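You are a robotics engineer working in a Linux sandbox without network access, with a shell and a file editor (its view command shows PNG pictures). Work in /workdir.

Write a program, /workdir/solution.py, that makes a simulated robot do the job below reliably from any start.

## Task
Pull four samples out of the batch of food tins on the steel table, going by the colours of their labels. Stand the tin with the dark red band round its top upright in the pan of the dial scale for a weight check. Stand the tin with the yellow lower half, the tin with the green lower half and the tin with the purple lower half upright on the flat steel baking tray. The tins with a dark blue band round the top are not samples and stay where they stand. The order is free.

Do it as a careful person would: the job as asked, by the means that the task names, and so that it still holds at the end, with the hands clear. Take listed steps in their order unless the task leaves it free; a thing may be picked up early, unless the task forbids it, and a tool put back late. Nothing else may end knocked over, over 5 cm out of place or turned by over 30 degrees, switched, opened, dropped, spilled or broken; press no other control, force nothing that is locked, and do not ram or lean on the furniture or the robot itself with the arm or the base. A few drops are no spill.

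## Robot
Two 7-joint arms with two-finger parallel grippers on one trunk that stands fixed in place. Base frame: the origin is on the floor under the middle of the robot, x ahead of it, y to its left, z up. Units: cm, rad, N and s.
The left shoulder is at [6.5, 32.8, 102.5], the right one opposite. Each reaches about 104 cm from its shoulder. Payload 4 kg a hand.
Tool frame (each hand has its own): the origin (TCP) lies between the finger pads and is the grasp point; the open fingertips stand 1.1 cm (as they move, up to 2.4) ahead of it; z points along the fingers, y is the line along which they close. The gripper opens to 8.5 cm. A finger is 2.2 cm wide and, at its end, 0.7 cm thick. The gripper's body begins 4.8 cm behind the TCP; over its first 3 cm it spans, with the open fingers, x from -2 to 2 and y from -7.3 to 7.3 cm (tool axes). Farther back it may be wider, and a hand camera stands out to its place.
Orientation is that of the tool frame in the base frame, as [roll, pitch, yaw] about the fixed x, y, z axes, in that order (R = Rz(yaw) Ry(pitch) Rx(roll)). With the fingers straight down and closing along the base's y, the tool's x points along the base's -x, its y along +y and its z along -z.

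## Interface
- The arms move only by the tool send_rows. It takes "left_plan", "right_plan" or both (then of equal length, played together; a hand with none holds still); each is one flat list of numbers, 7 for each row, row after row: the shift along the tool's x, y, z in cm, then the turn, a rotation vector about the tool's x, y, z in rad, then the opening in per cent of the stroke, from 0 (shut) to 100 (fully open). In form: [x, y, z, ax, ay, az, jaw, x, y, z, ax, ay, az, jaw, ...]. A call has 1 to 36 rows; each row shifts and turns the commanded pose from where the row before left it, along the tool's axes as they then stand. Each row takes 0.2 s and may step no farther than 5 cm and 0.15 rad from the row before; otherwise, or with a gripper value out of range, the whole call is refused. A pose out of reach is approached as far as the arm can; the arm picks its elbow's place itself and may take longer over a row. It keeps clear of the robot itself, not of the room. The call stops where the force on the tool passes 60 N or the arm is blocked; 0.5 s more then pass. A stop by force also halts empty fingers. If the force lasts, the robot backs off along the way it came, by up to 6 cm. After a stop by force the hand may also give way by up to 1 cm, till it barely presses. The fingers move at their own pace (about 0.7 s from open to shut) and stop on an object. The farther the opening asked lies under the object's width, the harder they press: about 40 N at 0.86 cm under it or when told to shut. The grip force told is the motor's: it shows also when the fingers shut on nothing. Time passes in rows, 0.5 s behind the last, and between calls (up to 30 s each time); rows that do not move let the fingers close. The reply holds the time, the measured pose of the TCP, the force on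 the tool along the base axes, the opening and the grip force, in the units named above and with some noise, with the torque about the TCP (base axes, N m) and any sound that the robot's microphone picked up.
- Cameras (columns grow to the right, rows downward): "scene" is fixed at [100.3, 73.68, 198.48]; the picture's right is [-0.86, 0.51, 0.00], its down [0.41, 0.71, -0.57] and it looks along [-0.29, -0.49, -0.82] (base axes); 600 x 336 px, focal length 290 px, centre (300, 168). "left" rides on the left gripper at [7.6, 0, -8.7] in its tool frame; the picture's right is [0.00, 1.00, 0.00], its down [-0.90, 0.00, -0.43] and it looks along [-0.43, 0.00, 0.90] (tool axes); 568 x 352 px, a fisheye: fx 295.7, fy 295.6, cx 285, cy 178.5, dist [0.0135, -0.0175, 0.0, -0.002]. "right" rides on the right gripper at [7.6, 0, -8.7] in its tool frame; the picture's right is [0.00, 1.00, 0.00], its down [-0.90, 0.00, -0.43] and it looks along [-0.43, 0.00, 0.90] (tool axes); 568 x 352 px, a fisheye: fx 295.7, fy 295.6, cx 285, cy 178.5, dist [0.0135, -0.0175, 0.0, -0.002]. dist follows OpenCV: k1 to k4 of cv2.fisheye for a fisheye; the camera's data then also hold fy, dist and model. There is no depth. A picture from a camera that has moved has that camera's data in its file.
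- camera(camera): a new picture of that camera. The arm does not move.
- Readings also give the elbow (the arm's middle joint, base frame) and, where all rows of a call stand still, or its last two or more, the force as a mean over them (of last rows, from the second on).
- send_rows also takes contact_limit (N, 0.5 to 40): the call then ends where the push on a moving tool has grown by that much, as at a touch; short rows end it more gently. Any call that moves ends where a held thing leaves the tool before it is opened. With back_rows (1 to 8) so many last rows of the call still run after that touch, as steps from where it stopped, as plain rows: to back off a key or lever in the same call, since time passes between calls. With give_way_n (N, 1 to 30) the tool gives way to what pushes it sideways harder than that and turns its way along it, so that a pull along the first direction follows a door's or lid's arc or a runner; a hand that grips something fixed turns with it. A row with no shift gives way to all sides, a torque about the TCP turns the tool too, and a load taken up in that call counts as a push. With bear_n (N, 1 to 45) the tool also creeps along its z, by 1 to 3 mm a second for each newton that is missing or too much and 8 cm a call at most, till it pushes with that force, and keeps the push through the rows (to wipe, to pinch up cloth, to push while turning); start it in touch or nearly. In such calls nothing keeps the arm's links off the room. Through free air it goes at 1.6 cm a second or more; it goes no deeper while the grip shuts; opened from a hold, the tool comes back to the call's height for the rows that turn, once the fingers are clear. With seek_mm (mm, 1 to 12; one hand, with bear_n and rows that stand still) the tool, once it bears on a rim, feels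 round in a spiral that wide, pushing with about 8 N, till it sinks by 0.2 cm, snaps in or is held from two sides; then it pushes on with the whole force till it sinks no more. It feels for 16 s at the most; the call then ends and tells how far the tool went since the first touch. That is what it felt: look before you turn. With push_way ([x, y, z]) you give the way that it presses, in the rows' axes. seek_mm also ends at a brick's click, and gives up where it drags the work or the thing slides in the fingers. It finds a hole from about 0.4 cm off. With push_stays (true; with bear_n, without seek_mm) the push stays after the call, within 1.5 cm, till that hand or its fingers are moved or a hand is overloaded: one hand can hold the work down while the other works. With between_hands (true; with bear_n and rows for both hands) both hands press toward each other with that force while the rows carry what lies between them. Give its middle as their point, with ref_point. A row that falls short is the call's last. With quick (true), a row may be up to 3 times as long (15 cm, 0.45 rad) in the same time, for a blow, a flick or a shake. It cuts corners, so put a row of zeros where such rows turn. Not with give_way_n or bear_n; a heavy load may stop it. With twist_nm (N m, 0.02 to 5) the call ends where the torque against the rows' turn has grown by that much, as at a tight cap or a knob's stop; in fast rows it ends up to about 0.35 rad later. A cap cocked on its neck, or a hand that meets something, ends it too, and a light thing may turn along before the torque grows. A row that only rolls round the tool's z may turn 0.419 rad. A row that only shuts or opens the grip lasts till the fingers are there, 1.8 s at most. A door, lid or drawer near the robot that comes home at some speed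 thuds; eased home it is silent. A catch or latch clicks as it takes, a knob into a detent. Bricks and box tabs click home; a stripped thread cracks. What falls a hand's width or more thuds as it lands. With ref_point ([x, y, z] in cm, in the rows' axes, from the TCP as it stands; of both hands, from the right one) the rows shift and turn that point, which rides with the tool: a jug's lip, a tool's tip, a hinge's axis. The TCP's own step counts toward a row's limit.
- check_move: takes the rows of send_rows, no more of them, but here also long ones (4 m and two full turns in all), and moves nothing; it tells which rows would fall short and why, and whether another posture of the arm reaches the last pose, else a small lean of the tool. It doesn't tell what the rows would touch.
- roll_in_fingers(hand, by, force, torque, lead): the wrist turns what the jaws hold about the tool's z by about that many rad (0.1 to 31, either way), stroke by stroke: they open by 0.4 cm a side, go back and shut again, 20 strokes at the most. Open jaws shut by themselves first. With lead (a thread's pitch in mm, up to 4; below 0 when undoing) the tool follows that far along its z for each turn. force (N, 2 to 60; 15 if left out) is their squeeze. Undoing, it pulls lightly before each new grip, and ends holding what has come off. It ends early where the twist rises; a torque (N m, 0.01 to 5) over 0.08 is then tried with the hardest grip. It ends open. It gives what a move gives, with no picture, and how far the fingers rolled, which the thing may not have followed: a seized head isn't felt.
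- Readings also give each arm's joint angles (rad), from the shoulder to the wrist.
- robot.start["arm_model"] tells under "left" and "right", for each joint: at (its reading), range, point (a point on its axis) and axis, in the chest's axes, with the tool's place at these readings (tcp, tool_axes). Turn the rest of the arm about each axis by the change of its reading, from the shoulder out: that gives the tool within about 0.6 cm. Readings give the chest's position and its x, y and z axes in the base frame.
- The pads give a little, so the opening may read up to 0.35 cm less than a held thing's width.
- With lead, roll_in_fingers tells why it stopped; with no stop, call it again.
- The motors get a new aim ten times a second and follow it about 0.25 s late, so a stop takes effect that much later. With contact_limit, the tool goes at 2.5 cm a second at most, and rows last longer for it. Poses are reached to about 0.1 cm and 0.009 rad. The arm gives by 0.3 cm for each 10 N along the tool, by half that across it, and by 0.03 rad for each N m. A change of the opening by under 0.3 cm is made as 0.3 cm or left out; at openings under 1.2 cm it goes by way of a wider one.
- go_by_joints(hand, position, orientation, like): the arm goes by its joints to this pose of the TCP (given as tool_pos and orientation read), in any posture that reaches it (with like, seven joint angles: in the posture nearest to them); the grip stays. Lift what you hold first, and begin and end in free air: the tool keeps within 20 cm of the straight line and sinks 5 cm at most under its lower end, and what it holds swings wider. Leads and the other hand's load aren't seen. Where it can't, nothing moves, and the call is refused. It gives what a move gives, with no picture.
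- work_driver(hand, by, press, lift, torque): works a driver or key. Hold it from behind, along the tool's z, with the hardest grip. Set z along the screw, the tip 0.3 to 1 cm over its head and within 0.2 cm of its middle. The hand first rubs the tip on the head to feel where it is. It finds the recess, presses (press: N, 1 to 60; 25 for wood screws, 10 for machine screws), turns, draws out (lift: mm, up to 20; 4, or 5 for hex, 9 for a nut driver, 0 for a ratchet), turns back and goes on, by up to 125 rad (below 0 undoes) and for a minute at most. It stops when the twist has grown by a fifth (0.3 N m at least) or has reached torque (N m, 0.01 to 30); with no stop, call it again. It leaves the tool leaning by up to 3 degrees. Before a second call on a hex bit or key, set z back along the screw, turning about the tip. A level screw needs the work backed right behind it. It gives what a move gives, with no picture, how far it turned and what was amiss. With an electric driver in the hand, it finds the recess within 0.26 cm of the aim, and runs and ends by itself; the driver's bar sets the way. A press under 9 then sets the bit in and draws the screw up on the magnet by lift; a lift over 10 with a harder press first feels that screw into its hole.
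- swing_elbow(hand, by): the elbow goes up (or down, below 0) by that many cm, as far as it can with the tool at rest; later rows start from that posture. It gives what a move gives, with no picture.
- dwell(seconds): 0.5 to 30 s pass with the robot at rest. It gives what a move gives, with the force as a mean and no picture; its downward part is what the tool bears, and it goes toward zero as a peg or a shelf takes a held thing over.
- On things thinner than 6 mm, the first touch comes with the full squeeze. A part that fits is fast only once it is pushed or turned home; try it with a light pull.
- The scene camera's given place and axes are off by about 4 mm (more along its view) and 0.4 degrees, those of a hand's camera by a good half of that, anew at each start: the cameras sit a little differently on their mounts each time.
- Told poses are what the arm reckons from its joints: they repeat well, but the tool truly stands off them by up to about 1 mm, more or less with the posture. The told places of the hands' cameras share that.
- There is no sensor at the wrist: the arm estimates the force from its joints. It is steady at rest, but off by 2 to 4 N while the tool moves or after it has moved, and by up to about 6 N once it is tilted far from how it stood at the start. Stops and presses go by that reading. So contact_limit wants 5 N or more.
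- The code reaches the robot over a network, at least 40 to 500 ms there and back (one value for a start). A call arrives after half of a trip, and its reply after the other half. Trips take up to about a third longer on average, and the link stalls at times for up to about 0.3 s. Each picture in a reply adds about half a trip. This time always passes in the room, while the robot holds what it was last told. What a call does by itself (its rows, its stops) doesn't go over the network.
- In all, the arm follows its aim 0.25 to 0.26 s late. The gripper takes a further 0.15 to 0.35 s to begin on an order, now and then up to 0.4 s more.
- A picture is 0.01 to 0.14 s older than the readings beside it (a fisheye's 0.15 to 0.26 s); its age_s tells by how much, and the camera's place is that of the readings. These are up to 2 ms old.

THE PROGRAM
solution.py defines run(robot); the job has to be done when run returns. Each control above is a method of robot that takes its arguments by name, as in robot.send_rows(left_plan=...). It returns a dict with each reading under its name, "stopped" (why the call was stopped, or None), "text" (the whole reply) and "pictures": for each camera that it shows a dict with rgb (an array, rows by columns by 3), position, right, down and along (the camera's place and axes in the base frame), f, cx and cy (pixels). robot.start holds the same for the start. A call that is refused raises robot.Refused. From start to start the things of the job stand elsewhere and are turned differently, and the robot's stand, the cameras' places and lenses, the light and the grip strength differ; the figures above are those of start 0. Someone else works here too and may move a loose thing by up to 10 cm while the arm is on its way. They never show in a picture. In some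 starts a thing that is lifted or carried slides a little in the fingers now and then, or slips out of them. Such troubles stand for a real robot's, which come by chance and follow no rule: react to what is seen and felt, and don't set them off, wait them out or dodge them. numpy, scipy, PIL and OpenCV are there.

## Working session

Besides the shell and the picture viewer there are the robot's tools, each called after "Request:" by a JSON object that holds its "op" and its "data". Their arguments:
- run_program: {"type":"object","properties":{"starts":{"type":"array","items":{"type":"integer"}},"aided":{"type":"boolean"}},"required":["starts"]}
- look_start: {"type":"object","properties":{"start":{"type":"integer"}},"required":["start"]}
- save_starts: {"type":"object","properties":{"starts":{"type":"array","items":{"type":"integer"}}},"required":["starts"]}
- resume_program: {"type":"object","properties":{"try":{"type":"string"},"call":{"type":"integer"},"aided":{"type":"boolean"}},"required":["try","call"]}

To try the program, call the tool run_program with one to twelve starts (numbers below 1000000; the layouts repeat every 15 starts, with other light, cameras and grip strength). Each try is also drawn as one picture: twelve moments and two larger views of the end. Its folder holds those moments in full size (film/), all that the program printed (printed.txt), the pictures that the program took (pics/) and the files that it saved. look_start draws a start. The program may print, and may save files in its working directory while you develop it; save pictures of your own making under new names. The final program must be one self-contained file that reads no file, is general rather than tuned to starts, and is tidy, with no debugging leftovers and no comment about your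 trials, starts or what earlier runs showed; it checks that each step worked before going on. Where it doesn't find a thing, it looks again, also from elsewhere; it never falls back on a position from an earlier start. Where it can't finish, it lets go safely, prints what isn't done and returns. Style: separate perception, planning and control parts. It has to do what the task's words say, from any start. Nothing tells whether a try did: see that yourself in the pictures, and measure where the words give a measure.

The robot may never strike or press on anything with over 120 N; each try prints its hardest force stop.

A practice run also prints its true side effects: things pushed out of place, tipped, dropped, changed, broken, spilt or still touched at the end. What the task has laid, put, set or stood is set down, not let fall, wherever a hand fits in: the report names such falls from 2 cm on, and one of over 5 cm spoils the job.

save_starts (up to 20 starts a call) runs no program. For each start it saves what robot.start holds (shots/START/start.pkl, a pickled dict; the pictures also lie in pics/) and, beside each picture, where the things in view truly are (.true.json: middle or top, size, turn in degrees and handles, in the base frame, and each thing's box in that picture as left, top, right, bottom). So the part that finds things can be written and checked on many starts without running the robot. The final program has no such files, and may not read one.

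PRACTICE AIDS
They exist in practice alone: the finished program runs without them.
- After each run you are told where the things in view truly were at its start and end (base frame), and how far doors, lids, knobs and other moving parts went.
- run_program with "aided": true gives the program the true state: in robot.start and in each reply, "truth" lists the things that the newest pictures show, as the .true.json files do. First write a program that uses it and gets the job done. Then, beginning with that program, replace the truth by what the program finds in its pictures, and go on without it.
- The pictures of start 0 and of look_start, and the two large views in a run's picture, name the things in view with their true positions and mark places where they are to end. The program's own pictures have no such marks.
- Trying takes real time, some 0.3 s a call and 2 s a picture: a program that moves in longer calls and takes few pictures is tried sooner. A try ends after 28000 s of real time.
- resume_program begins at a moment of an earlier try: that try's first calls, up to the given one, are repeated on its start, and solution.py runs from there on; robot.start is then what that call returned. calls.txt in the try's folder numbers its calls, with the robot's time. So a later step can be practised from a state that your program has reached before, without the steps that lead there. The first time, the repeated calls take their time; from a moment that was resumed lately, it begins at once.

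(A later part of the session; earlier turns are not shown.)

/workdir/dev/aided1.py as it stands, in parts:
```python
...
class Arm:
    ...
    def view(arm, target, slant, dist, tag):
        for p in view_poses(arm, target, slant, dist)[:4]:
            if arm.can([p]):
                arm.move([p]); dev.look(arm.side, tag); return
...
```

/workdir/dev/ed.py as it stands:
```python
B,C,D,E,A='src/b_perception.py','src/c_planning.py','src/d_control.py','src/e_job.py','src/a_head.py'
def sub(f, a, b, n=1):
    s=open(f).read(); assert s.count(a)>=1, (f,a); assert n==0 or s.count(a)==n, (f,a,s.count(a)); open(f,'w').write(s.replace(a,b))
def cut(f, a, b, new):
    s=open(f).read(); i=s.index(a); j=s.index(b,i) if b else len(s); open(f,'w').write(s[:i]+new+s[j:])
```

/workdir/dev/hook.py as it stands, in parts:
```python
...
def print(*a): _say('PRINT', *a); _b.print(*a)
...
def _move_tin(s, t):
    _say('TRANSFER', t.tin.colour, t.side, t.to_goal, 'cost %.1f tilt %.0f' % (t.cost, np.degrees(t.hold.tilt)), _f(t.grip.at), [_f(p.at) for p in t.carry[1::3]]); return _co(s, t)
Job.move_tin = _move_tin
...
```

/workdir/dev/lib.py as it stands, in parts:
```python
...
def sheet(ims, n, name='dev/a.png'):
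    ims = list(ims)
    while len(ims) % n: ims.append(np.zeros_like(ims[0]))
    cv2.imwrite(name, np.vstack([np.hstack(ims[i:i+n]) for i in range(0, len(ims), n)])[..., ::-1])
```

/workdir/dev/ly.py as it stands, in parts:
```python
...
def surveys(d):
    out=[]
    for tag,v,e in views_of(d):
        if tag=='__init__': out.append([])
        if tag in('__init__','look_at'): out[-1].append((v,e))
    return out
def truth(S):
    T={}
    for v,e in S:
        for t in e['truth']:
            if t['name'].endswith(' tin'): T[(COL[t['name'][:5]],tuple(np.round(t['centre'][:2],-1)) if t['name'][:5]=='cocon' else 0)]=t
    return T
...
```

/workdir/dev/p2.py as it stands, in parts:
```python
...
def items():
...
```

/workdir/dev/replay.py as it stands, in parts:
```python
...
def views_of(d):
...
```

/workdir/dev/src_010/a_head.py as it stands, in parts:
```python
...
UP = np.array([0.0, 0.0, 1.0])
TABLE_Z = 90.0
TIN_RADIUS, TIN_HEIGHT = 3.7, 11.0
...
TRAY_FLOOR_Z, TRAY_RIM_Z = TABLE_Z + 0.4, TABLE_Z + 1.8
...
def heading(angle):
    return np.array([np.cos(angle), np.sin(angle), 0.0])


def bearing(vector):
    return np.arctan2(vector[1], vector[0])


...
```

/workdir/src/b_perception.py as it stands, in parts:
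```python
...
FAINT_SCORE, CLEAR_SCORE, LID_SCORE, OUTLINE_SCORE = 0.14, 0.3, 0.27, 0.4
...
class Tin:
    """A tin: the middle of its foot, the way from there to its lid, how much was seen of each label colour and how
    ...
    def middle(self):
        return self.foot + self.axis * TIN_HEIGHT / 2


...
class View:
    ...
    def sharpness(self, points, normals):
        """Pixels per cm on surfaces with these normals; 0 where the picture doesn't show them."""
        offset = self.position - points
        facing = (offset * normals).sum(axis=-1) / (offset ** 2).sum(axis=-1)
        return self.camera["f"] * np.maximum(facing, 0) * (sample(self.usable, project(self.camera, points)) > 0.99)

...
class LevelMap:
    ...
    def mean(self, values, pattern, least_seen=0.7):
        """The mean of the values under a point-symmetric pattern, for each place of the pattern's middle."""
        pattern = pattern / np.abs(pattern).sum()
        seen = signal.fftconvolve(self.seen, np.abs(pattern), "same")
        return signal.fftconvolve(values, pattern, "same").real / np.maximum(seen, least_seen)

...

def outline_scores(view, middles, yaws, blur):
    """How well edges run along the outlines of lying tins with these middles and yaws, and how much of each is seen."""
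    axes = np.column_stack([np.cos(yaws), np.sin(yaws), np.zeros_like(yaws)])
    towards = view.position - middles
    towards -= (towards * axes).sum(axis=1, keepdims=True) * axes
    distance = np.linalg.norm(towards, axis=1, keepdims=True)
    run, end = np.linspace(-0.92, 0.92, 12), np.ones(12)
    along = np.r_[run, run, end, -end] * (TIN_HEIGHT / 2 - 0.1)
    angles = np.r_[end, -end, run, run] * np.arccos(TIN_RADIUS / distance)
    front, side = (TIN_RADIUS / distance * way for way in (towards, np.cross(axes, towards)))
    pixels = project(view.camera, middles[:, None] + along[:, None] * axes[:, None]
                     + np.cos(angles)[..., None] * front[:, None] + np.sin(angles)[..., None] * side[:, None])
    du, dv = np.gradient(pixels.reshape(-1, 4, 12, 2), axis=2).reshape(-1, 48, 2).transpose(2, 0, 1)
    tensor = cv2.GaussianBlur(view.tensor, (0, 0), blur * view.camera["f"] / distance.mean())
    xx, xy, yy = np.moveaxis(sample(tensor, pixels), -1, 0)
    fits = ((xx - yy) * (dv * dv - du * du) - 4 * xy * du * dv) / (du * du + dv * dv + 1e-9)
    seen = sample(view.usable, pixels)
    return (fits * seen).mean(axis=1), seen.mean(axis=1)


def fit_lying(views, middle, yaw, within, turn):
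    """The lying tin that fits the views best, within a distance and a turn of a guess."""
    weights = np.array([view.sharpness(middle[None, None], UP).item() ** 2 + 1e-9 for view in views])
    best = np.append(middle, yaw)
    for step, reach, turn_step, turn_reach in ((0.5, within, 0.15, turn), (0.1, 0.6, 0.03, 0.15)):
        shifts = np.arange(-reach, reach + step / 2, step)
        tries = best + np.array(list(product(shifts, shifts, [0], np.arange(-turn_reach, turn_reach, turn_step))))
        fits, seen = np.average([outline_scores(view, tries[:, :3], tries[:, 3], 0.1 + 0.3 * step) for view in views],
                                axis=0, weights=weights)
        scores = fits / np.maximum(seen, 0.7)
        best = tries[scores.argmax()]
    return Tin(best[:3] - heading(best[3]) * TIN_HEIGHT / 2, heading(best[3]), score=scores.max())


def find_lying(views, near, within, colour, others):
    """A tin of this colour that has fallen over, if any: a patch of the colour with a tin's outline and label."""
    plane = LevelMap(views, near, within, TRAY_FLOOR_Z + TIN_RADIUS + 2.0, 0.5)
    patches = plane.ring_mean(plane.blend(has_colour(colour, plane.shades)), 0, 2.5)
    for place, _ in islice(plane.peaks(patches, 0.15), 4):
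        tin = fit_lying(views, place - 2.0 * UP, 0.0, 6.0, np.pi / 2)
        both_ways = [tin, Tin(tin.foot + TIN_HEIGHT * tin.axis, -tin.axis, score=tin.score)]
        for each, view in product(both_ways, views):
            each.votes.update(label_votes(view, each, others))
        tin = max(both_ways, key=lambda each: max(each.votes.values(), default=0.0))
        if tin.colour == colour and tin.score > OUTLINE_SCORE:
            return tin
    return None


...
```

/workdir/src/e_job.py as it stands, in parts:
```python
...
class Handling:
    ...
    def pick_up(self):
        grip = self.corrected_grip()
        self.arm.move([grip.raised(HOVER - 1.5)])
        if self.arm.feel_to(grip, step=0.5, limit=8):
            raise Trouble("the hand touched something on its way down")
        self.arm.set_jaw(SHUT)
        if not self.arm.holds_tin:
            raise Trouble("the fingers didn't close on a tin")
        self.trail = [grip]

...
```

Request:
{"op": "run_program", "data": {"starts": [16,17,19,23,26], "aided": true}}

```text
start 16: the program ran to its end; ended at 635 s after 446 calls; force stops 0; side effects: none; picture: runs/012_start16/film.png
truly, at the start (base frame, cm): peach halves tin middle [65.6, 3.5, 95.5], turned -137.0 degrees; scale pan top [80.2, -14.8, 112.8], turned 135.0 degrees; sweetcorn tin middle [62.1, 14.3, 95.5], turned -129.0 degrees; baking tray top [78.2, 30.0, 90.4], turned 135.0 degrees; garden peas tin middle [46.1, 9.3, 95.5], turned -94.0 degrees; black cherries tin middle [52.6, -3.4, 95.5], turned -55.0 degrees; coconut milk tin middle [55.2, -24.0, 95.5], turned 135.0 degrees; coconut milk tin middle [46.0, -14.8, 95.5], turned 135.0 degrees; coconut milk tin middle [36.8, -5.7, 95.5], turned 135.0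 degrees; dial scale cradle middle [80.2, -14.8, 112.0], slid to -0.0 (shut -0.2, open 1.6); scale pan middle [80.2, -14.8, 114.7], turned 135.0 degrees; dial scale middle [80.2, -11.8, 99.8], turned -180.0 degrees; dial scale needle middle [80.2, -3.5, 100.7], turned to -0.0 degrees (shut -60.0, open 380.0)
truly, at the end (base frame, cm): peach halves tin middle [80.4, -14.6, 118.2], turned -139.0 degrees; scale pan top [80.2, -14.8, 112.7], turned 135.0 degrees; sweetcorn tin middle [78.8, 36.7, 95.9], turned -108.0 degrees; baking tray top [78.2, 30.0, 90.4], turned 135.0 degrees; garden peas tin middle [75.2, 24.7, 95.9], turned -70.0 degrees; black cherries tin middle [66.8, 33.3, 95.9], turned 127.0 degrees; coconut milk tin middle [55.2, -24.0, 95.5], turned 135.0 degrees; coconut milk tin middle [46.0, -14.8, 95.5], turned 135.0 degrees; first aid box door middle [61.5, -40.4, 159.8], turned to 0.0 degrees (shut 0.0, open 110.0); coconut milk tin middle [36.8, -5.7, 95.5], turned 135.0 degrees; fire blanket middle [49.6, -59.7, 162.6], slid to 0.0 (shut 0.0, open 20.0)
truly, parts that move: dial scale cradle slides from -2 (shut) to 16 (open) mm: -0 at the start, -0 to 1.4 on the way, 1.4 at the end; dial scale needle turns from -60 (shut) to 380 (open) degrees: -0 at the start, -0 to 33.4 on the way, 33.4 at the end; first aid box door turns from 0 (shut) to 110 (open) degrees: 0 at the start, 0 to 0 on the way, 0 at the end; fire blanket slides from 0 (shut) to 200 (open) mm: 0 at the start, 0 to 0 on the way, 0 at the end
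DROP purple -1.5 [62.8, 24.5, 105.1] [([57.0, 18.2, 93.7], 90, 39.0)]
Looking again: test drop.
Looking again: the purple tin isn't where it was.
Looking again: the purple tin isn't where it was.
Looking again: the purple tin isn't where it was.
Looking again: the purple tin isn't where it was.
Looking again: the purple tin isn't where it was.
Looking again: the purple tin isn't where it was.
Looking again: the purple tin isn't where it was.
cpu 82 pics 79 t 635.4

start 17: the program ran to its end; ended at 561 s after 273 calls; force stops 0; side effects: none; picture: runs/012_start17/film.png
truly, at the start (base frame, cm): peach halves tin middle [63.1, -6.3, 95.5], turned 108.0 degrees; scale pan top [80.2, -21.9, 112.8], turned 135.0 degrees; sweetcorn tin middle [56.4, 6.6, 95.5], turned -140.0 degrees; baking tray top [78.2, 22.9, 90.4], turned 135.0 degrees; garden peas tin middle [45.2, 2.8, 95.5], turned -58.0 degrees; black cherries tin middle [52.3, -13.6, 95.5], turned 44.0 degrees; coconut milk tin middle [55.2, -31.1, 95.5], turned 135.0 degrees; coconut milk tin middle [46.0, -21.9, 95.5], turned 135.0 degrees; coconut milk tin middle [36.8, -12.7, 95.5], turned 135.0 degrees; dial scale cradle middle [80.2, -21.9, 112.0], slid to -0.0 (shut -0.2, open 1.6); scale pan middle [80.2, -21.9, 114.7], turned 135.0 degrees; dial scale middle [80.2, -18.9, 99.8], turned -180.0 degrees; dial scale needle middle [80.2, -10.5, 100.7], turned to -0.0 degrees (shut -60.0, open 380.0)
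truly, at the end (base frame, cm): peach halves tin middle [80.0, -21.8, 118.2], turned 92.0 degrees; scale pan top [80.2, -21.9, 112.7], turned 135.0 degrees; sweetcorn tin middle [79.3, 30.0, 95.9], turned -129.0 degrees; baking tray top [78.2, 22.9, 90.4], turned 135.0 degrees; garden peas tin middle [75.4, 17.7, 95.9], turned -34.0 degrees; black cherries tin middle [66.9, 26.1, 95.9], turned 22.0 degrees; coconut milk tin middle [46.0, -21.9, 95.5], turned 135.0 degrees; coconut milk tin middle [55.2, -31.1, 95.5], turned 135.0 degrees; coconut milk tin middle [36.8, -12.7, 95.5], turned 135.0 degrees; first aid box door middle [61.5, -47.5, 159.8], turned to 0.0 degrees (shut 0.0, open 110.0)
truly, parts that move: dial scale cradle slides from -2 (shut) to 16 (open) mm: -0 at the start, -0 to 1.4 on the way, 1.4 at the end; dial scale needle turns from -60 (shut) to 380 (open) degrees: -0 at the start, -0 to 33.4 on the way, 33.4 at the end; first aid box door turns from 0 (shut) to 110 (open) degrees: 0 at the start, 0 to 0 on the way, 0 at the end
DROP purple 1.5 [64.0, 20.6, 105.1] [([67.0, 29.5, 94.1], 90, 42.0)]
Looking again: test drop.
cpu 96 pics 59 t 560.7

start 19: the program ran to its end; ended at 555 s after 289 calls; force stops 0; side effects: none; picture: runs/012_start19/film.png
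truly, at the start (base frame, cm): peach halves tin middle [64.3, 1.3, 95.5], turned -96.0 degrees; scale pan top [80.2, -14.8, 112.8], turned 135.0 degrees; sweetcorn tin middle [59.8, 15.6, 95.5], turned 29.0 degrees; baking tray top [78.2, 30.0, 90.4], turned 135.0 degrees; garden peas tin middle [44.5, 2.3, 95.5], turned 158.0 degrees; black cherries tin middle [54.4, -8.4, 95.5], turned 83.0 degrees; coconut milk tin middle [55.2, -24.0, 95.5], turned 135.0 degrees; coconut milk tin middle [46.0, -14.8, 95.5], turned 135.0 degrees; coconut milk tin middle [36.8, -5.7, 95.5], turned 135.0 degrees
truly, at the end (base frame, cm): peach halves tin middle [64.3, 1.3, 95.5], turned -96.0 degrees; scale pan top [80.2, -14.8, 112.8], turned 135.0 degrees; sweetcorn tin middle [79.1, 37.0, 95.9], turned 12.0 degrees; baking tray top [78.2, 29.9, 90.4], turned 135.0 degrees; garden peas tin middle [44.5, 2.3, 95.5], turned 158.0 degrees; black cherries tin middle [54.4, -8.4, 95.5], turned 83.0 degrees; coconut milk tin middle [55.2, -24.0, 95.5], turned 135.0 degrees; coconut milk tin middle [46.0, -14.8, 95.5], turned 135.0 degrees; first aid box door middle [61.5, -40.4, 159.8], turned to 0.0 degrees (shut 0.0, open 110.0); coconut milk tin middle [36.8, -5.7, 95.5], turned 135.0 degrees; fire blanket middle [49.6, -59.7, 162.6], slid to 0.0 (shut 0.0, open 20.0)
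truly, parts that move: first aid box door turns from 0 (shut) to 110 (open) degrees: 0 at the start, 0 to 0 on the way, 0 at the end; dial scale cradle slides from -2 (shut) to 16 (open) mm: -0 at the start, -0 to -0 on the way, -0 at the end; dial scale needle turns from -60 (shut) to 380 (open) degrees: -0 at the start, -0 to -0 on the way, -0 at the end; fire blanket slides from 0 (shut) to 200 (open) mm: 0 at the start, 0 to 0 on the way, 0 at the end
DROP yellow 1.5 [67.6, 24.0, 105.1] [([76.9, 27.1, 94.1], 90, 199.0)]
Looking again: test drop.
Looking again: the yellow tin isn't where it was.
Looking again: the yellow tin isn't where it was.
Looking again: the yellow tin isn't where it was.
Looking again: the yellow tin isn't where it was.
Looking again: the yellow tin isn't where it was.
Looking again: the yellow tin isn't where it was.
Looking again: the yellow tin isn't where it was.
Looking again: the yellow tin isn't where it was.
Looking again: the yellow tin isn't where it was.
Looking again: the yellow tin isn't where it was.
Looking again: the yellow tin isn't where it was.
Not done: the green tin isn't known to stand in the tray.
Not done: the purple tin isn't known to stand in the tray.
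Not done: the red tin isn't known to stand in the pan.
cpu 71 pics 74 t 554.5

start 23: the program ran to its end; ended at 370 s after 197 calls; force stops 0; side effects: none; picture: runs/012_start23/film.png
truly, at the start (base frame, cm): peach halves tin middle [44.6, 50.9, 95.5], turned -14.0 degrees; scale pan top [67.2, 46.2, 112.8], turned -180.0 degrees; sweetcorn tin middle [27.4, 48.4, 95.5], turned 34.0 degrees; baking tray top [34.1, 76.5, 90.4], turned -180.0 degrees; garden peas tin middle [30.8, 32.6, 95.5], turned -9.0 degrees; black cherries tin middle [44.9, 39.5, 95.5], turned -5.0 degrees; coconut milk tin middle [43.0, 22.0, 95.5], turned 180.0 degrees; coconut milk tin middle [30.0, 22.0, 95.5], turned 180.0 degrees; coconut milk tin middle [56.0, 22.0, 95.5], turned 180.0 degrees; dial scale cradle middle [67.2, 46.2, 112.0], slid to -0.0 (shut -0.2, open 1.6); scale pan middle [67.2, 46.2, 114.7], turned -180.0 degrees; dial scale needle middle [59.1, 54.3, 100.7], turned to -0.0 degrees (shut -60.0, open 380.0); dial scale middle [65.1, 48.3, 99.8], turned -135.0 degrees; induction hob front left knob middle [8.6, -50.5, 96.5], turned to 0.0 degrees (shut 0.0, open 170.0)
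truly, at the end (base frame, cm): peach halves tin middle [66.6, 46.3, 118.2], turned 19.0 degrees; sweetcorn tin middle [29.5, 81.6, 95.9], turned 2.0 degrees; baking tray top [34.1, 76.5, 90.4], turned 180.0 degrees; garden peas tin middle [23.2, 70.6, 95.9], turned -30.0 degrees; black cherries tin middle [35.2, 70.6, 95.9], turned 8.0 degrees; coconut milk tin middle [43.0, 22.0, 95.5], turned 180.0 degrees; scale pan middle [67.2, 46.2, 114.5], turned -180.0 degrees; coconut milk tin middle [30.0, 22.0, 95.5], turned 180.0 degrees; coconut milk tin middle [56.0, 22.0, 95.5], turned 180.0 degrees; dial scale needle middle [58.9, 54.0, 100.6], turned to 33.3 degrees (shut -60.0, open 380.0); dial scale middle [65.1, 48.3, 99.8], turned -135.0 degrees
truly, parts that move: dial scale cradle slides from -2 (shut) to 16 (open) mm: -0 at the start, -0 to 1.4 on the way, 1.4 at the end; dial scale needle turns from -60 (shut) to 380 (open) degrees: -0 at the start, -0 to 33.3 on the way, 33.3 at the end; induction hob front left knob turns from 0 (shut) to 170 (open) degrees: 0 at the start, 0 to 0 on the way, 0 at the end; first aid box door turns from 0 (shut) to 110 (open) degrees: 0 at the start, 0 to 0 on the way, 0 at the end
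DROP green -1.5 [25.0, 61.6, 105.1] [([25.2, 53.7, 93.7], 90, 88.0)]
Looking again: test drop.
Looking again: the green tin isn't where it was.
Looking again: the green tin isn't where it was.
cpu 51 pics 54 t 369.5

start 26: the program ran to its end; ended at 659 s after 501 calls; force stops 0; side effects: tin tipped; picture: runs/012_start26/film.png
truly, at the start (base frame, cm): peach halves tin middle [66.3, 4.5, 95.5], turned -49.0 degrees; scale pan top [80.2, -14.8, 112.8], turned 135.0 degrees; sweetcorn tin middle [60.6, 15.3, 95.5], turned -159.0 degrees; baking tray top [79.2, 35.6, 90.4], turned 46.0 degrees; garden peas tin middle [43.3, 5.7, 95.5], turned -160.0 degrees; black cherries tin middle [55.5, -0.5, 95.5], turned -176.0 degrees; coconut milk tin middle [55.2, -24.0, 95.5], turned 135.0 degrees; coconut milk tin middle [46.0, -14.8, 95.5], turned 135.0 degrees; coconut milk tin middle [36.8, -5.7, 95.5], turned 135.0 degrees; dial scale cradle middle [80.2, -14.8, 112.0], slid to -0.0 (shut -0.2, open 1.6); scale pan middle [80.2, -14.8, 114.7], turned 135.0 degrees; dial scale middle [80.2, -11.8, 99.8], turned -180.0 degrees; dial scale needle middle [80.2, -3.5, 100.7], turned to -0.0 degrees (shut -60.0, open 380.0)
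truly, at the end (base frame, cm): peach halves tin middle [66.3, 4.5, 95.5], turned -49.0 degrees; scale pan top [80.2, -14.8, 112.8], turned 135.0 degrees; sweetcorn tin middle [79.5, 28.7, 95.9], turned -144.0 degrees; baking tray top [79.2, 35.6, 90.4], turned 46.0 degrees; garden peas tin middle [57.4, 19.8, 93.7], turned 136.0 degrees; black cherries tin middle [55.5, -0.5, 95.5], turned -176.0 degrees; coconut milk tin middle [55.2, -24.0, 95.5], turned 135.0 degrees; coconut milk tin middle [46.0, -14.8, 95.5], turned 135.0 degrees; first aid box door middle [61.5, -40.4, 159.8], turned to 0.0 degrees (shut 0.0, open 110.0); coconut milk tin middle [36.8, -5.7, 95.5], turned 135.0 degrees; fire blanket middle [49.6, -59.7, 162.6], slid to 0.0 (shut 0.0, open 20.0)
truly, parts that move: dial scale cradle slides from -2 (shut) to 16 (open) mm: -0 at the start, -0 to -0 on the way, -0 at the end; dial scale needle turns from -60 (shut) to 380 (open) degrees: -0 at the start, -0 to -0 on the way, -0 at the end; first aid box door turns from 0 (shut) to 110 (open) degrees: 0 at the start, 0 to 0 on the way, 0 at the end; fire blanket slides from 0 (shut) to 200 (open) mm: 0 at the start, 0 to 0 on the way, 0 at the end
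DROP green -0.5 [62.3, 26.1, 105.1] [([58.6, 16.7, 93.7], 90, 209.0)]
Looking again: test drop.
Looking again: the green tin isn't where it was.
Looking again: the green tin isn't where it was.
Looking again: the green tin isn't where it was.
Looking again: the green tin isn't where it was.
Looking again: the green tin isn't where it was.
Looking again: the green tin isn't where it was.
Looking again: the green tin isn't where it was.
Looking again: the green tin isn't where it was.
Looking again: the green tin isn't where it was.
Looking again: the green tin isn't where it was.
Looking again: the green tin isn't where it was.
Looking again: the green tin isn't where it was.
Looking again: the green tin isn't where it was.
Not done: the green tin isn't known to stand in the tray.
Not done: the purple tin isn't known to stand in the tray.
Not done: the red tin isn't known to stand in the pan.
cpu 82 pics 79 t 658.7
```

```bash
cd /workdir; for r in 16 17 19 23 26; do echo == $r; sed -n '/PRINT DROP/,$p' runs/012_start$r/log.txt | grep -E "TRANSFER|fit_lid|corrected_grip|LYING" | sed -E 's/^   scene ([0-9]+) .* (...LYING[^/]*\/[0-9.]*\/[0-9.]*).*/s\1 \2/; s/TRANSFER //; s/ \[\[.*//; s/corrected_grip//' | grep -v "^s[12] " | head -16 | tr '\n' '|' | tr -s ' '; echo; done
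```

```text
== 16
s3 purLYING[-0.8, -0.6, -0.0][61.2, 21.5, 94.1]/0.62/4.7|s4 purLYING[-0.8, -0.6, -0.0][61.2, 21.5, 94.1]/0.61/5.9|purple left True cost 2.6 tilt 70 [56.1, 17.4, 94.1]| #114 pic28 left | fit_lid lying None|s3 purLYING[-0.8, -0.6, -0.0][61.2, 21.5, 94.1]/0.60/4.6|s4 purLYING[-0.8, -0.6, -0.0][61.1, 21.5, 94.1]/0.61/6.1|purple left True cost 3.3 tilt 90 [56.1, 17.4, 94.1]| #135 pic33 left | fit_lid lying None|s3 purLYING[-0.8, -0.6, -0.0][61.2, 21.5, 94.1]/0.60/4.6|s4 purLYING[-0.8, -0.6, -0.0][61.1, 21.5, 94.1]/0.60/6.1|purple left True cost 4.6 tilt 70 [56.0, 17.4, 94.1]| #156 pic38 left | fit_lid lying None|s3 purLYING[-0.8, -0.6, -0.0][61.1, 21.5, 94.1]/0.59/4.6|
== 17
red right True cost 2.7 tilt 55 [62.6, -6.1, 98.3]| #170 pic37 right | fit_lid [62.6, -6.1, 90.0] [ 0.4 -0.05] 0.57|s11 purLYING[0.7, 0.7, 0.0][62.7, 25.7, 94.1]/0.41/8.3|purple left True cost 3.3 tilt 90 [67.5, 30.1, 94.1]| #244 pic52 left | fit_lid lying (array([0.2, 0.2]), -2, '0.46')|
== 19
s3 yelLYING[0.9, 0.3, 0.0][71.7, 25.3, 94.1]/0.62/3.7|yellow left False cost 8.8 tilt 23 [75.5, 26.5, 94.1]| #53 pic12 left | fit_lid lying (array([-0.1, 0. ]), 0, '0.45')|s3 yelLYING[0.9, -0.3, 0.0][51.4, 16.4, 94.1]/0.74/2.8|yellow left True cost 2.7 tilt 80 [57.5, 14.2, 94.1]| #73 pic16 left | fit_lid lying None|s3 yelLYING[0.9, -0.3, 0.0][51.4, 16.2, 94.1]/0.72/2.7|yellow left True cost 4.8 tilt 80 [57.6, 14.1, 94.1]| #85 pic20 left | fit_lid lying None|s3 yelLYING[0.9, -0.4, 0.0][51.5, 16.5, 94.1]/0.74/2.6|yellow left True cost 5.3 tilt 90 [57.5, 14.1, 94.1]| #97 pic24 left | fit_lid lying None|
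== 23
s3 greLYING[-0.1, -1.0, 0.0][25.2, 59.3, 94.1]/0.57/5.3|s4 greLYING[-0.0, -1.0, 0.0][25.1, 59.4, 94.1]/0.54/6.6|green left False cost 4.0 tilt 80 [24.9, 52.9, 94.1]| #96 pic26 left | fit_lid lying None|s3 greLYING[-0.1, -1.0, 0.0][25.3, 59.3, 94.1]/0.61/5.3|green left False cost 5.4 tilt 80 [24.9, 52.8, 94.1]| #111 pic30 left | fit_lid lying None|s3 greLYING[-0.1, -1.0, 0.0][25.3, 59.3, 94.1]/0.60/5.2|green left False cost 7.2 tilt 90 [25.0, 52.8, 94.1]| #126 pic34 left | fit_lid lying (array([ 0. , -0.1]), 2, '0.41')|green left True cost 2.2 tilt 20 [28.9, 39.9, 98.3]| #148 pic39 left | fit_lid [28.9, 39.9, 90.0] [0.1 0. ] 0.53|
== 26
s3 greLYING[-0.9, -0.5, -0.0][63.2, 19.2, 94.1]/0.74/3.2|s4 greLYING[-0.9, -0.5, -0.0][63.1, 19.3, 94.1]/0.73/6.1|green left True cost 3.6 tilt 70 [57.4, 16.2, 94.1]| #85 pic21 left | fit_lid lying None|s3 greLYING[-0.9, -0.5, -0.0][63.1, 19.2, 94.1]/0.69/3.2|green left True cost 4.3 tilt 90 [57.4, 16.1, 94.1]| #97 pic25 left | fit_lid lying None|s3 greLYING[-0.9, -0.5, -0.0][63.1, 19.2, 94.1]/0.74/3.2|green left True cost 5.5 tilt 70 [57.4, 16.1, 94.1]| #109 pic29 left | fit_lid lying None|s3 greLYING[-0.9, -0.5, -0.0][63.2, 19.2, 94.1]/0.75/3.3|green left True cost 5.8 tilt 70 [57.5, 16.1, 94.1]| #121 pic33 left |
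```

```bash
cd /workdir; cat > dev/ly3.py <<'P'
import sys,re; sys.path.insert(0,'dev')
exec(open('dev/ly.py').read().rsplit("\nif __name__",1)[0])
from lib import sheet
ims=[]
for d in sorted(glob.glob('runs/012*')):
    k=0
    for i,(tag,v,e) in enumerate(views_of(d)):
        T=[t for t in e['truth'] if t['name'].endswith(' tin') and t['tilt']>80]
        if tag=='corrected_grip' and T and k<4:
            t=T[0]; k+=1; m=np.array([*t['centre'][:2],94.1]); y=np.radians(t['yaw']+90)
            f=fit_lying([v],m+(.6,-.5,0),y+.05,2.5,.3); s,seen=outline_scores(v,f.middle[None],np.array([bearing(f.axis)]),.13)
            print(d[9:],i,np.round(f.middle-m,2)[:2].tolist(),round(np.degrees((bearing(f.axis)-y+np.pi)%(2*np.pi)-np.pi)),'%.2f seen %.2f'%(f.score,seen[0]),end=' | ')
            if k==1:
                im=(v.rgb*(.5+.5*v.usable[...,None])).astype(np.uint8); ims.append(im)
sheet(ims[:4],2)
P
python dev/ly3.py
```

```text
start16 28 [-0.2, -0.2] -1 0.35 seen 1.00 | start16 33 [-0.7, -0.5] -1 0.35 seen 1.00 | start16 38 [-0.3, -0.2] -1 0.39 seen 1.00 | start16 43 [-0.3, -0.1] 1 0.31 seen 1.00 | start17 37 [0.1, 0.1] 1 0.65 seen 1.00 | start17 52 [-0.1, 0.1] -1 0.47 seen 1.00 | start19 12 [-0.1, -0.1] -1 0.44 seen 1.00 | start19 16 [0.3, -0.1] 1 0.34 seen 1.00 | start19 20 [0.3, 0.0] 1 0.37 seen 1.00 | start19 24 [0.8, -0.4] 1 0.38 seen 0.91 | start23 26 [0.0, -0.2] -1 0.36 seen 1.00 | start23 30 [0.1, -0.2] -1 0.33 seen 1.00 | start23 34 [-0.2, -0.1] 1 0.41 seen 0.92 | start26 21 [-0.3, -0.3] -1 0.36 seen 1.00 | start26 25 [-0.6, -0.5] -1 0.35 seen 1.00 | start26 29 [-0.3, -0.3] -1 0.37 seen 1.00 | start26 33 [-0.2, -0.2] -1 0.32 seen 1.00 | 
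```

View /workdir/dev/a.png

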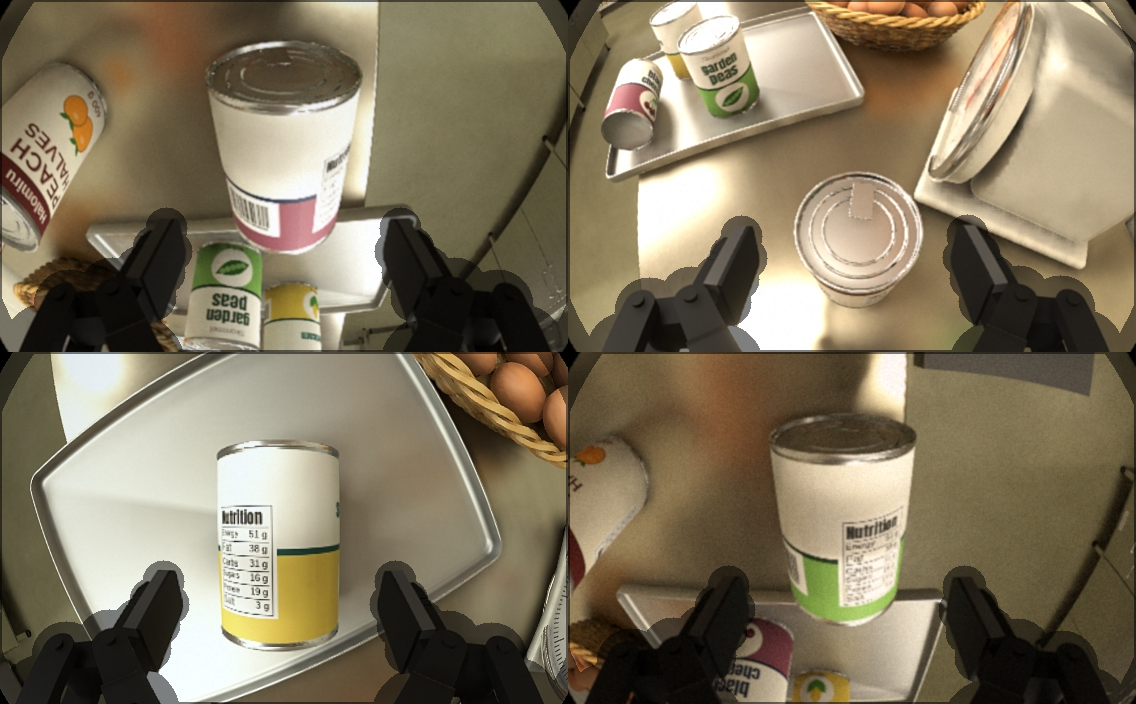

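```bash
cd /workdir; python - <<'P'
import sys; sys.path.insert(0,'dev')
from ed import *
sub(B,'def outline_scores(view, middles, yaws, blur):','def outline_scores(view, middles, yaws, slack):')
sub(B,'(0, 0), blur * view.camera["f"] / distance.mean())','(0, 0), 0.7 + slack * view.camera["f"] / distance.mean())')
cut(B,'def fit_lying(','def find_lying(','''def fit_lying(views, place, yaw, within, turn):
    """The tin, lying on the table or the tray, that fits the views best within a distance and a turn of a guess."""
    best = np.array([*place[:2], TABLE_Z + TIN_RADIUS, yaw])
    weights = [view.sharpness(best[None, None, :3], UP).item() ** 2 + 1e-9 for view in views]
    for step, reach, rises, turns in ((0.5, within, [0.0], np.arange(-turn, turn + 0.1, 0.12)),
                                      (0.1, 0.6, [0.0, TRAY_FLOOR_Z - TABLE_Z], np.linspace(-0.12, 0.12, 9))):
        shifts = np.arange(-reach, reach + step / 2, step)
        tries = best + np.array(list(product(shifts, shifts, rises, turns)))
        fits, seen = np.average([outline_scores(view, tries[:, :3], tries[:, 3], 0.4 * step) for view in views],
                                axis=0, weights=weights)
        scores = fits / np.maximum(seen, 0.7)
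        best = tries[scores.argmax()]
    return Tin(best[:3] - heading(best[3]) * TIN_HEIGHT / 2, heading(best[3]), score=scores.max())


''')
sub(B,"TRAY_FLOOR_Z + TIN_RADIUS + 2.0, 0.5)","TABLE_Z + TIN_RADIUS + 2.0, 0.5)")
sub(B,"fit_lying(views, place - 2.0 * UP, 0.0","fit_lying(views, place, 0.0")
P
cat > dev/ly3.py <<'P'
import sys,re; sys.path.insert(0,'dev')
exec(open('dev/ly.py').read().rsplit("\nif __name__",1)[0])
for d in sorted(sum((glob.glob('runs/'+p) for p in sys.argv[1:]),[])):
    k=0; V=views_of(d)
    for i,(tag,v,e) in enumerate(V):
        T=[t for t in e['truth'] if t['name'].endswith(' tin') and t['tilt']>80]
        if tag=='corrected_grip' and T and k<4:
            t=T[0]; k+=1; m=np.array(t['centre']); y=np.radians(t['yaw']+90)
            f=fit_lying([v],m+(.6,-.5,0),y+.05,2.5,.3); g=[fit_lying([v],m+5*heading(y+a),y,2.5,.3).score for a in (0,1.57,3.14,-1.57)]
            print(d[9:],i,np.round(f.middle-m,2).tolist(),round(np.degrees((bearing(f.axis)-y+np.pi)%(2*np.pi)-np.pi)),'%.2f'%f.score,'false',np.round(g,2).tolist())
    k=0
    for S in surveys(d):
        T=truth(S); close=[v for v,e in S if v.close]
        for (c,_),t in T.items():
            if 80<t['tilt']<100 and k<2:
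                k+=1; st=[Tin(np.array([*u['centre'][:2],90.]),score=.4) for u in T.values() if u['tilt']<10]; OUTLINE_SCORE=.2
                F=[find_lying(close[:n],np.array([50.,25]),55.,c,st) for n in (1,2,3,5)]
                print('   far',c,[f and (np.round(f.middle-t['centre'],1).tolist(),round(float(f.score),2)) for f in F],flush=True)
P
(python dev/ly3.py '012_start1[67]' > dev/o1.txt 2>&1 & python dev/ly3.py '012_start19' '012_start2*' > dev/o2.txt 2>&1; wait); cat dev/o1.txt dev/o2.txt
```

```text
start16 28 [0.0, 0.0, 0.0] -1 0.58 false [0.35, 0.3, 0.43, 0.13]
start16 33 [0.0, 0.0, 0.0] -1 0.50 false [0.3, 0.32, 0.39, 0.26]
start16 38 [0.0, 0.0, 0.0] -1 0.63 false [0.31, 0.3, 0.48, 0.18]
start16 43 [0.0, 0.1, 0.0] -1 0.45 false [0.31, 0.2, 0.44, 0.19]
   far purple [([-0.1, -0.1, 0.4], 0.7), ([0.2, -0.0, 0.0], 0.62), ([0.2, 0.1, 0.0], 0.62), ([0.2, 0.1, 0.0], 0.62)]
   far purple [([-0.1, -0.2, 0.4], 0.71), ([-0.2, -0.2, 0.4], 0.59), ([-0.1, -0.1, 0.0], 0.6), ([-0.1, -0.1, 0.0], 0.6)]
start17 37 [0.4, 0.9, -0.4] 1 0.67 false [0.63, 0.49, 0.42, 0.28]
start17 52 [-0.5, -0.3, -0.4] -1 0.55 false [0.51, 0.27, 0.44, 0.24]
   far purple [([-0.7, 0.4, 0.0], 0.41), ([-0.4, 0.7, -0.4], 0.36), ([-0.1, 0.8, -0.4], 0.38), ([-0.3, 0.0, 0.0], 0.36)]
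   far purple [None, ([-3.3, -2.3, 0.0], 0.38), ([-0.1, 0.8, -0.4], 0.36), ([-0.4, 0.5, 0.0], 0.33)]
start19 12 [-0.3, -0.1, -0.4] -1 0.57 false [0.29, 0.26, 0.25, 0.33]
start19 16 [0.1, 0.0, 0.0] -1 0.53 false [0.29, 0.21, 0.29, 0.21]
start19 20 [0.0, 0.0, 0.0] -1 0.58 false [0.35, 0.16, 0.35, 0.2]
start19 24 [0.1, 0.0, 0.0] -1 0.51 false [0.24, 0.22, 0.32, 0.14]
   far yellow [([0.4, 0.0, -0.4], 0.61), ([0.2, 0.0, -0.4], 0.62), ([0.2, 0.0, -0.4], 0.62), ([0.2, 0.0, -0.4], 0.62)]
   far yellow [([0.2, 0.0, 0.0], 0.72), ([0.2, 0.0, 0.0], 0.72), ([0.2, 0.0, 0.0], 0.72), ([0.2, 0.0, 0.0], 0.72)]
start23 26 [0.0, 0.0, 0.0] -1 0.59 false [0.32, 0.26, 0.46, 0.18]
start23 30 [0.0, 0.0, 0.0] -1 0.55 false [0.28, 0.14, 0.41, 0.16]
start23 34 [0.0, 0.0, 0.0] -1 0.60 false [0.29, 0.32, 0.51, 0.17]
   far green [([-0.3, 0.3, 0.0], 0.51), ([-0.3, 0.1, 0.4], 0.57), ([-0.2, 0.2, 0.0], 0.54), ([-0.2, 0.2, 0.0], 0.54)]
   far green [([-0.2, 0.2, 0.0], 0.6), ([-0.2, 0.1, 0.0], 0.62), ([-0.2, 0.1, 0.0], 0.62), ([-0.2, 0.1, 0.0], 0.62)]
start26 21 [0.0, -0.1, 0.0] -1 0.58 false [0.54, 0.2, 0.39, 0.27]
start26 25 [0.0, -0.1, 0.0] -1 0.55 false [0.38, 0.2, 0.35, 0.18]
start26 29 [0.0, -0.1, 0.0] -1 0.57 false [0.55, 0.18, 0.39, 0.27]
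start26 33 [0.0, -0.1, 0.0] -1 0.53 false [0.47, 0.19, 0.32, 0.19]
   far green [([-0.3, -0.1, 0.4], 0.72), ([-0.3, -0.1, 0.4], 0.72), ([-0.1, -0.0, 0.0], 0.73), ([-0.1, -0.0, 0.0], 0.73)]
   far green [([-0.3, -0.2, 0.4], 0.68), ([-0.3, -0.2, 0.4], 0.68), ([-0.3, -0.2, 0.4], 0.68), ([-0.3, -0.2, 0.4], 0.68)]
```

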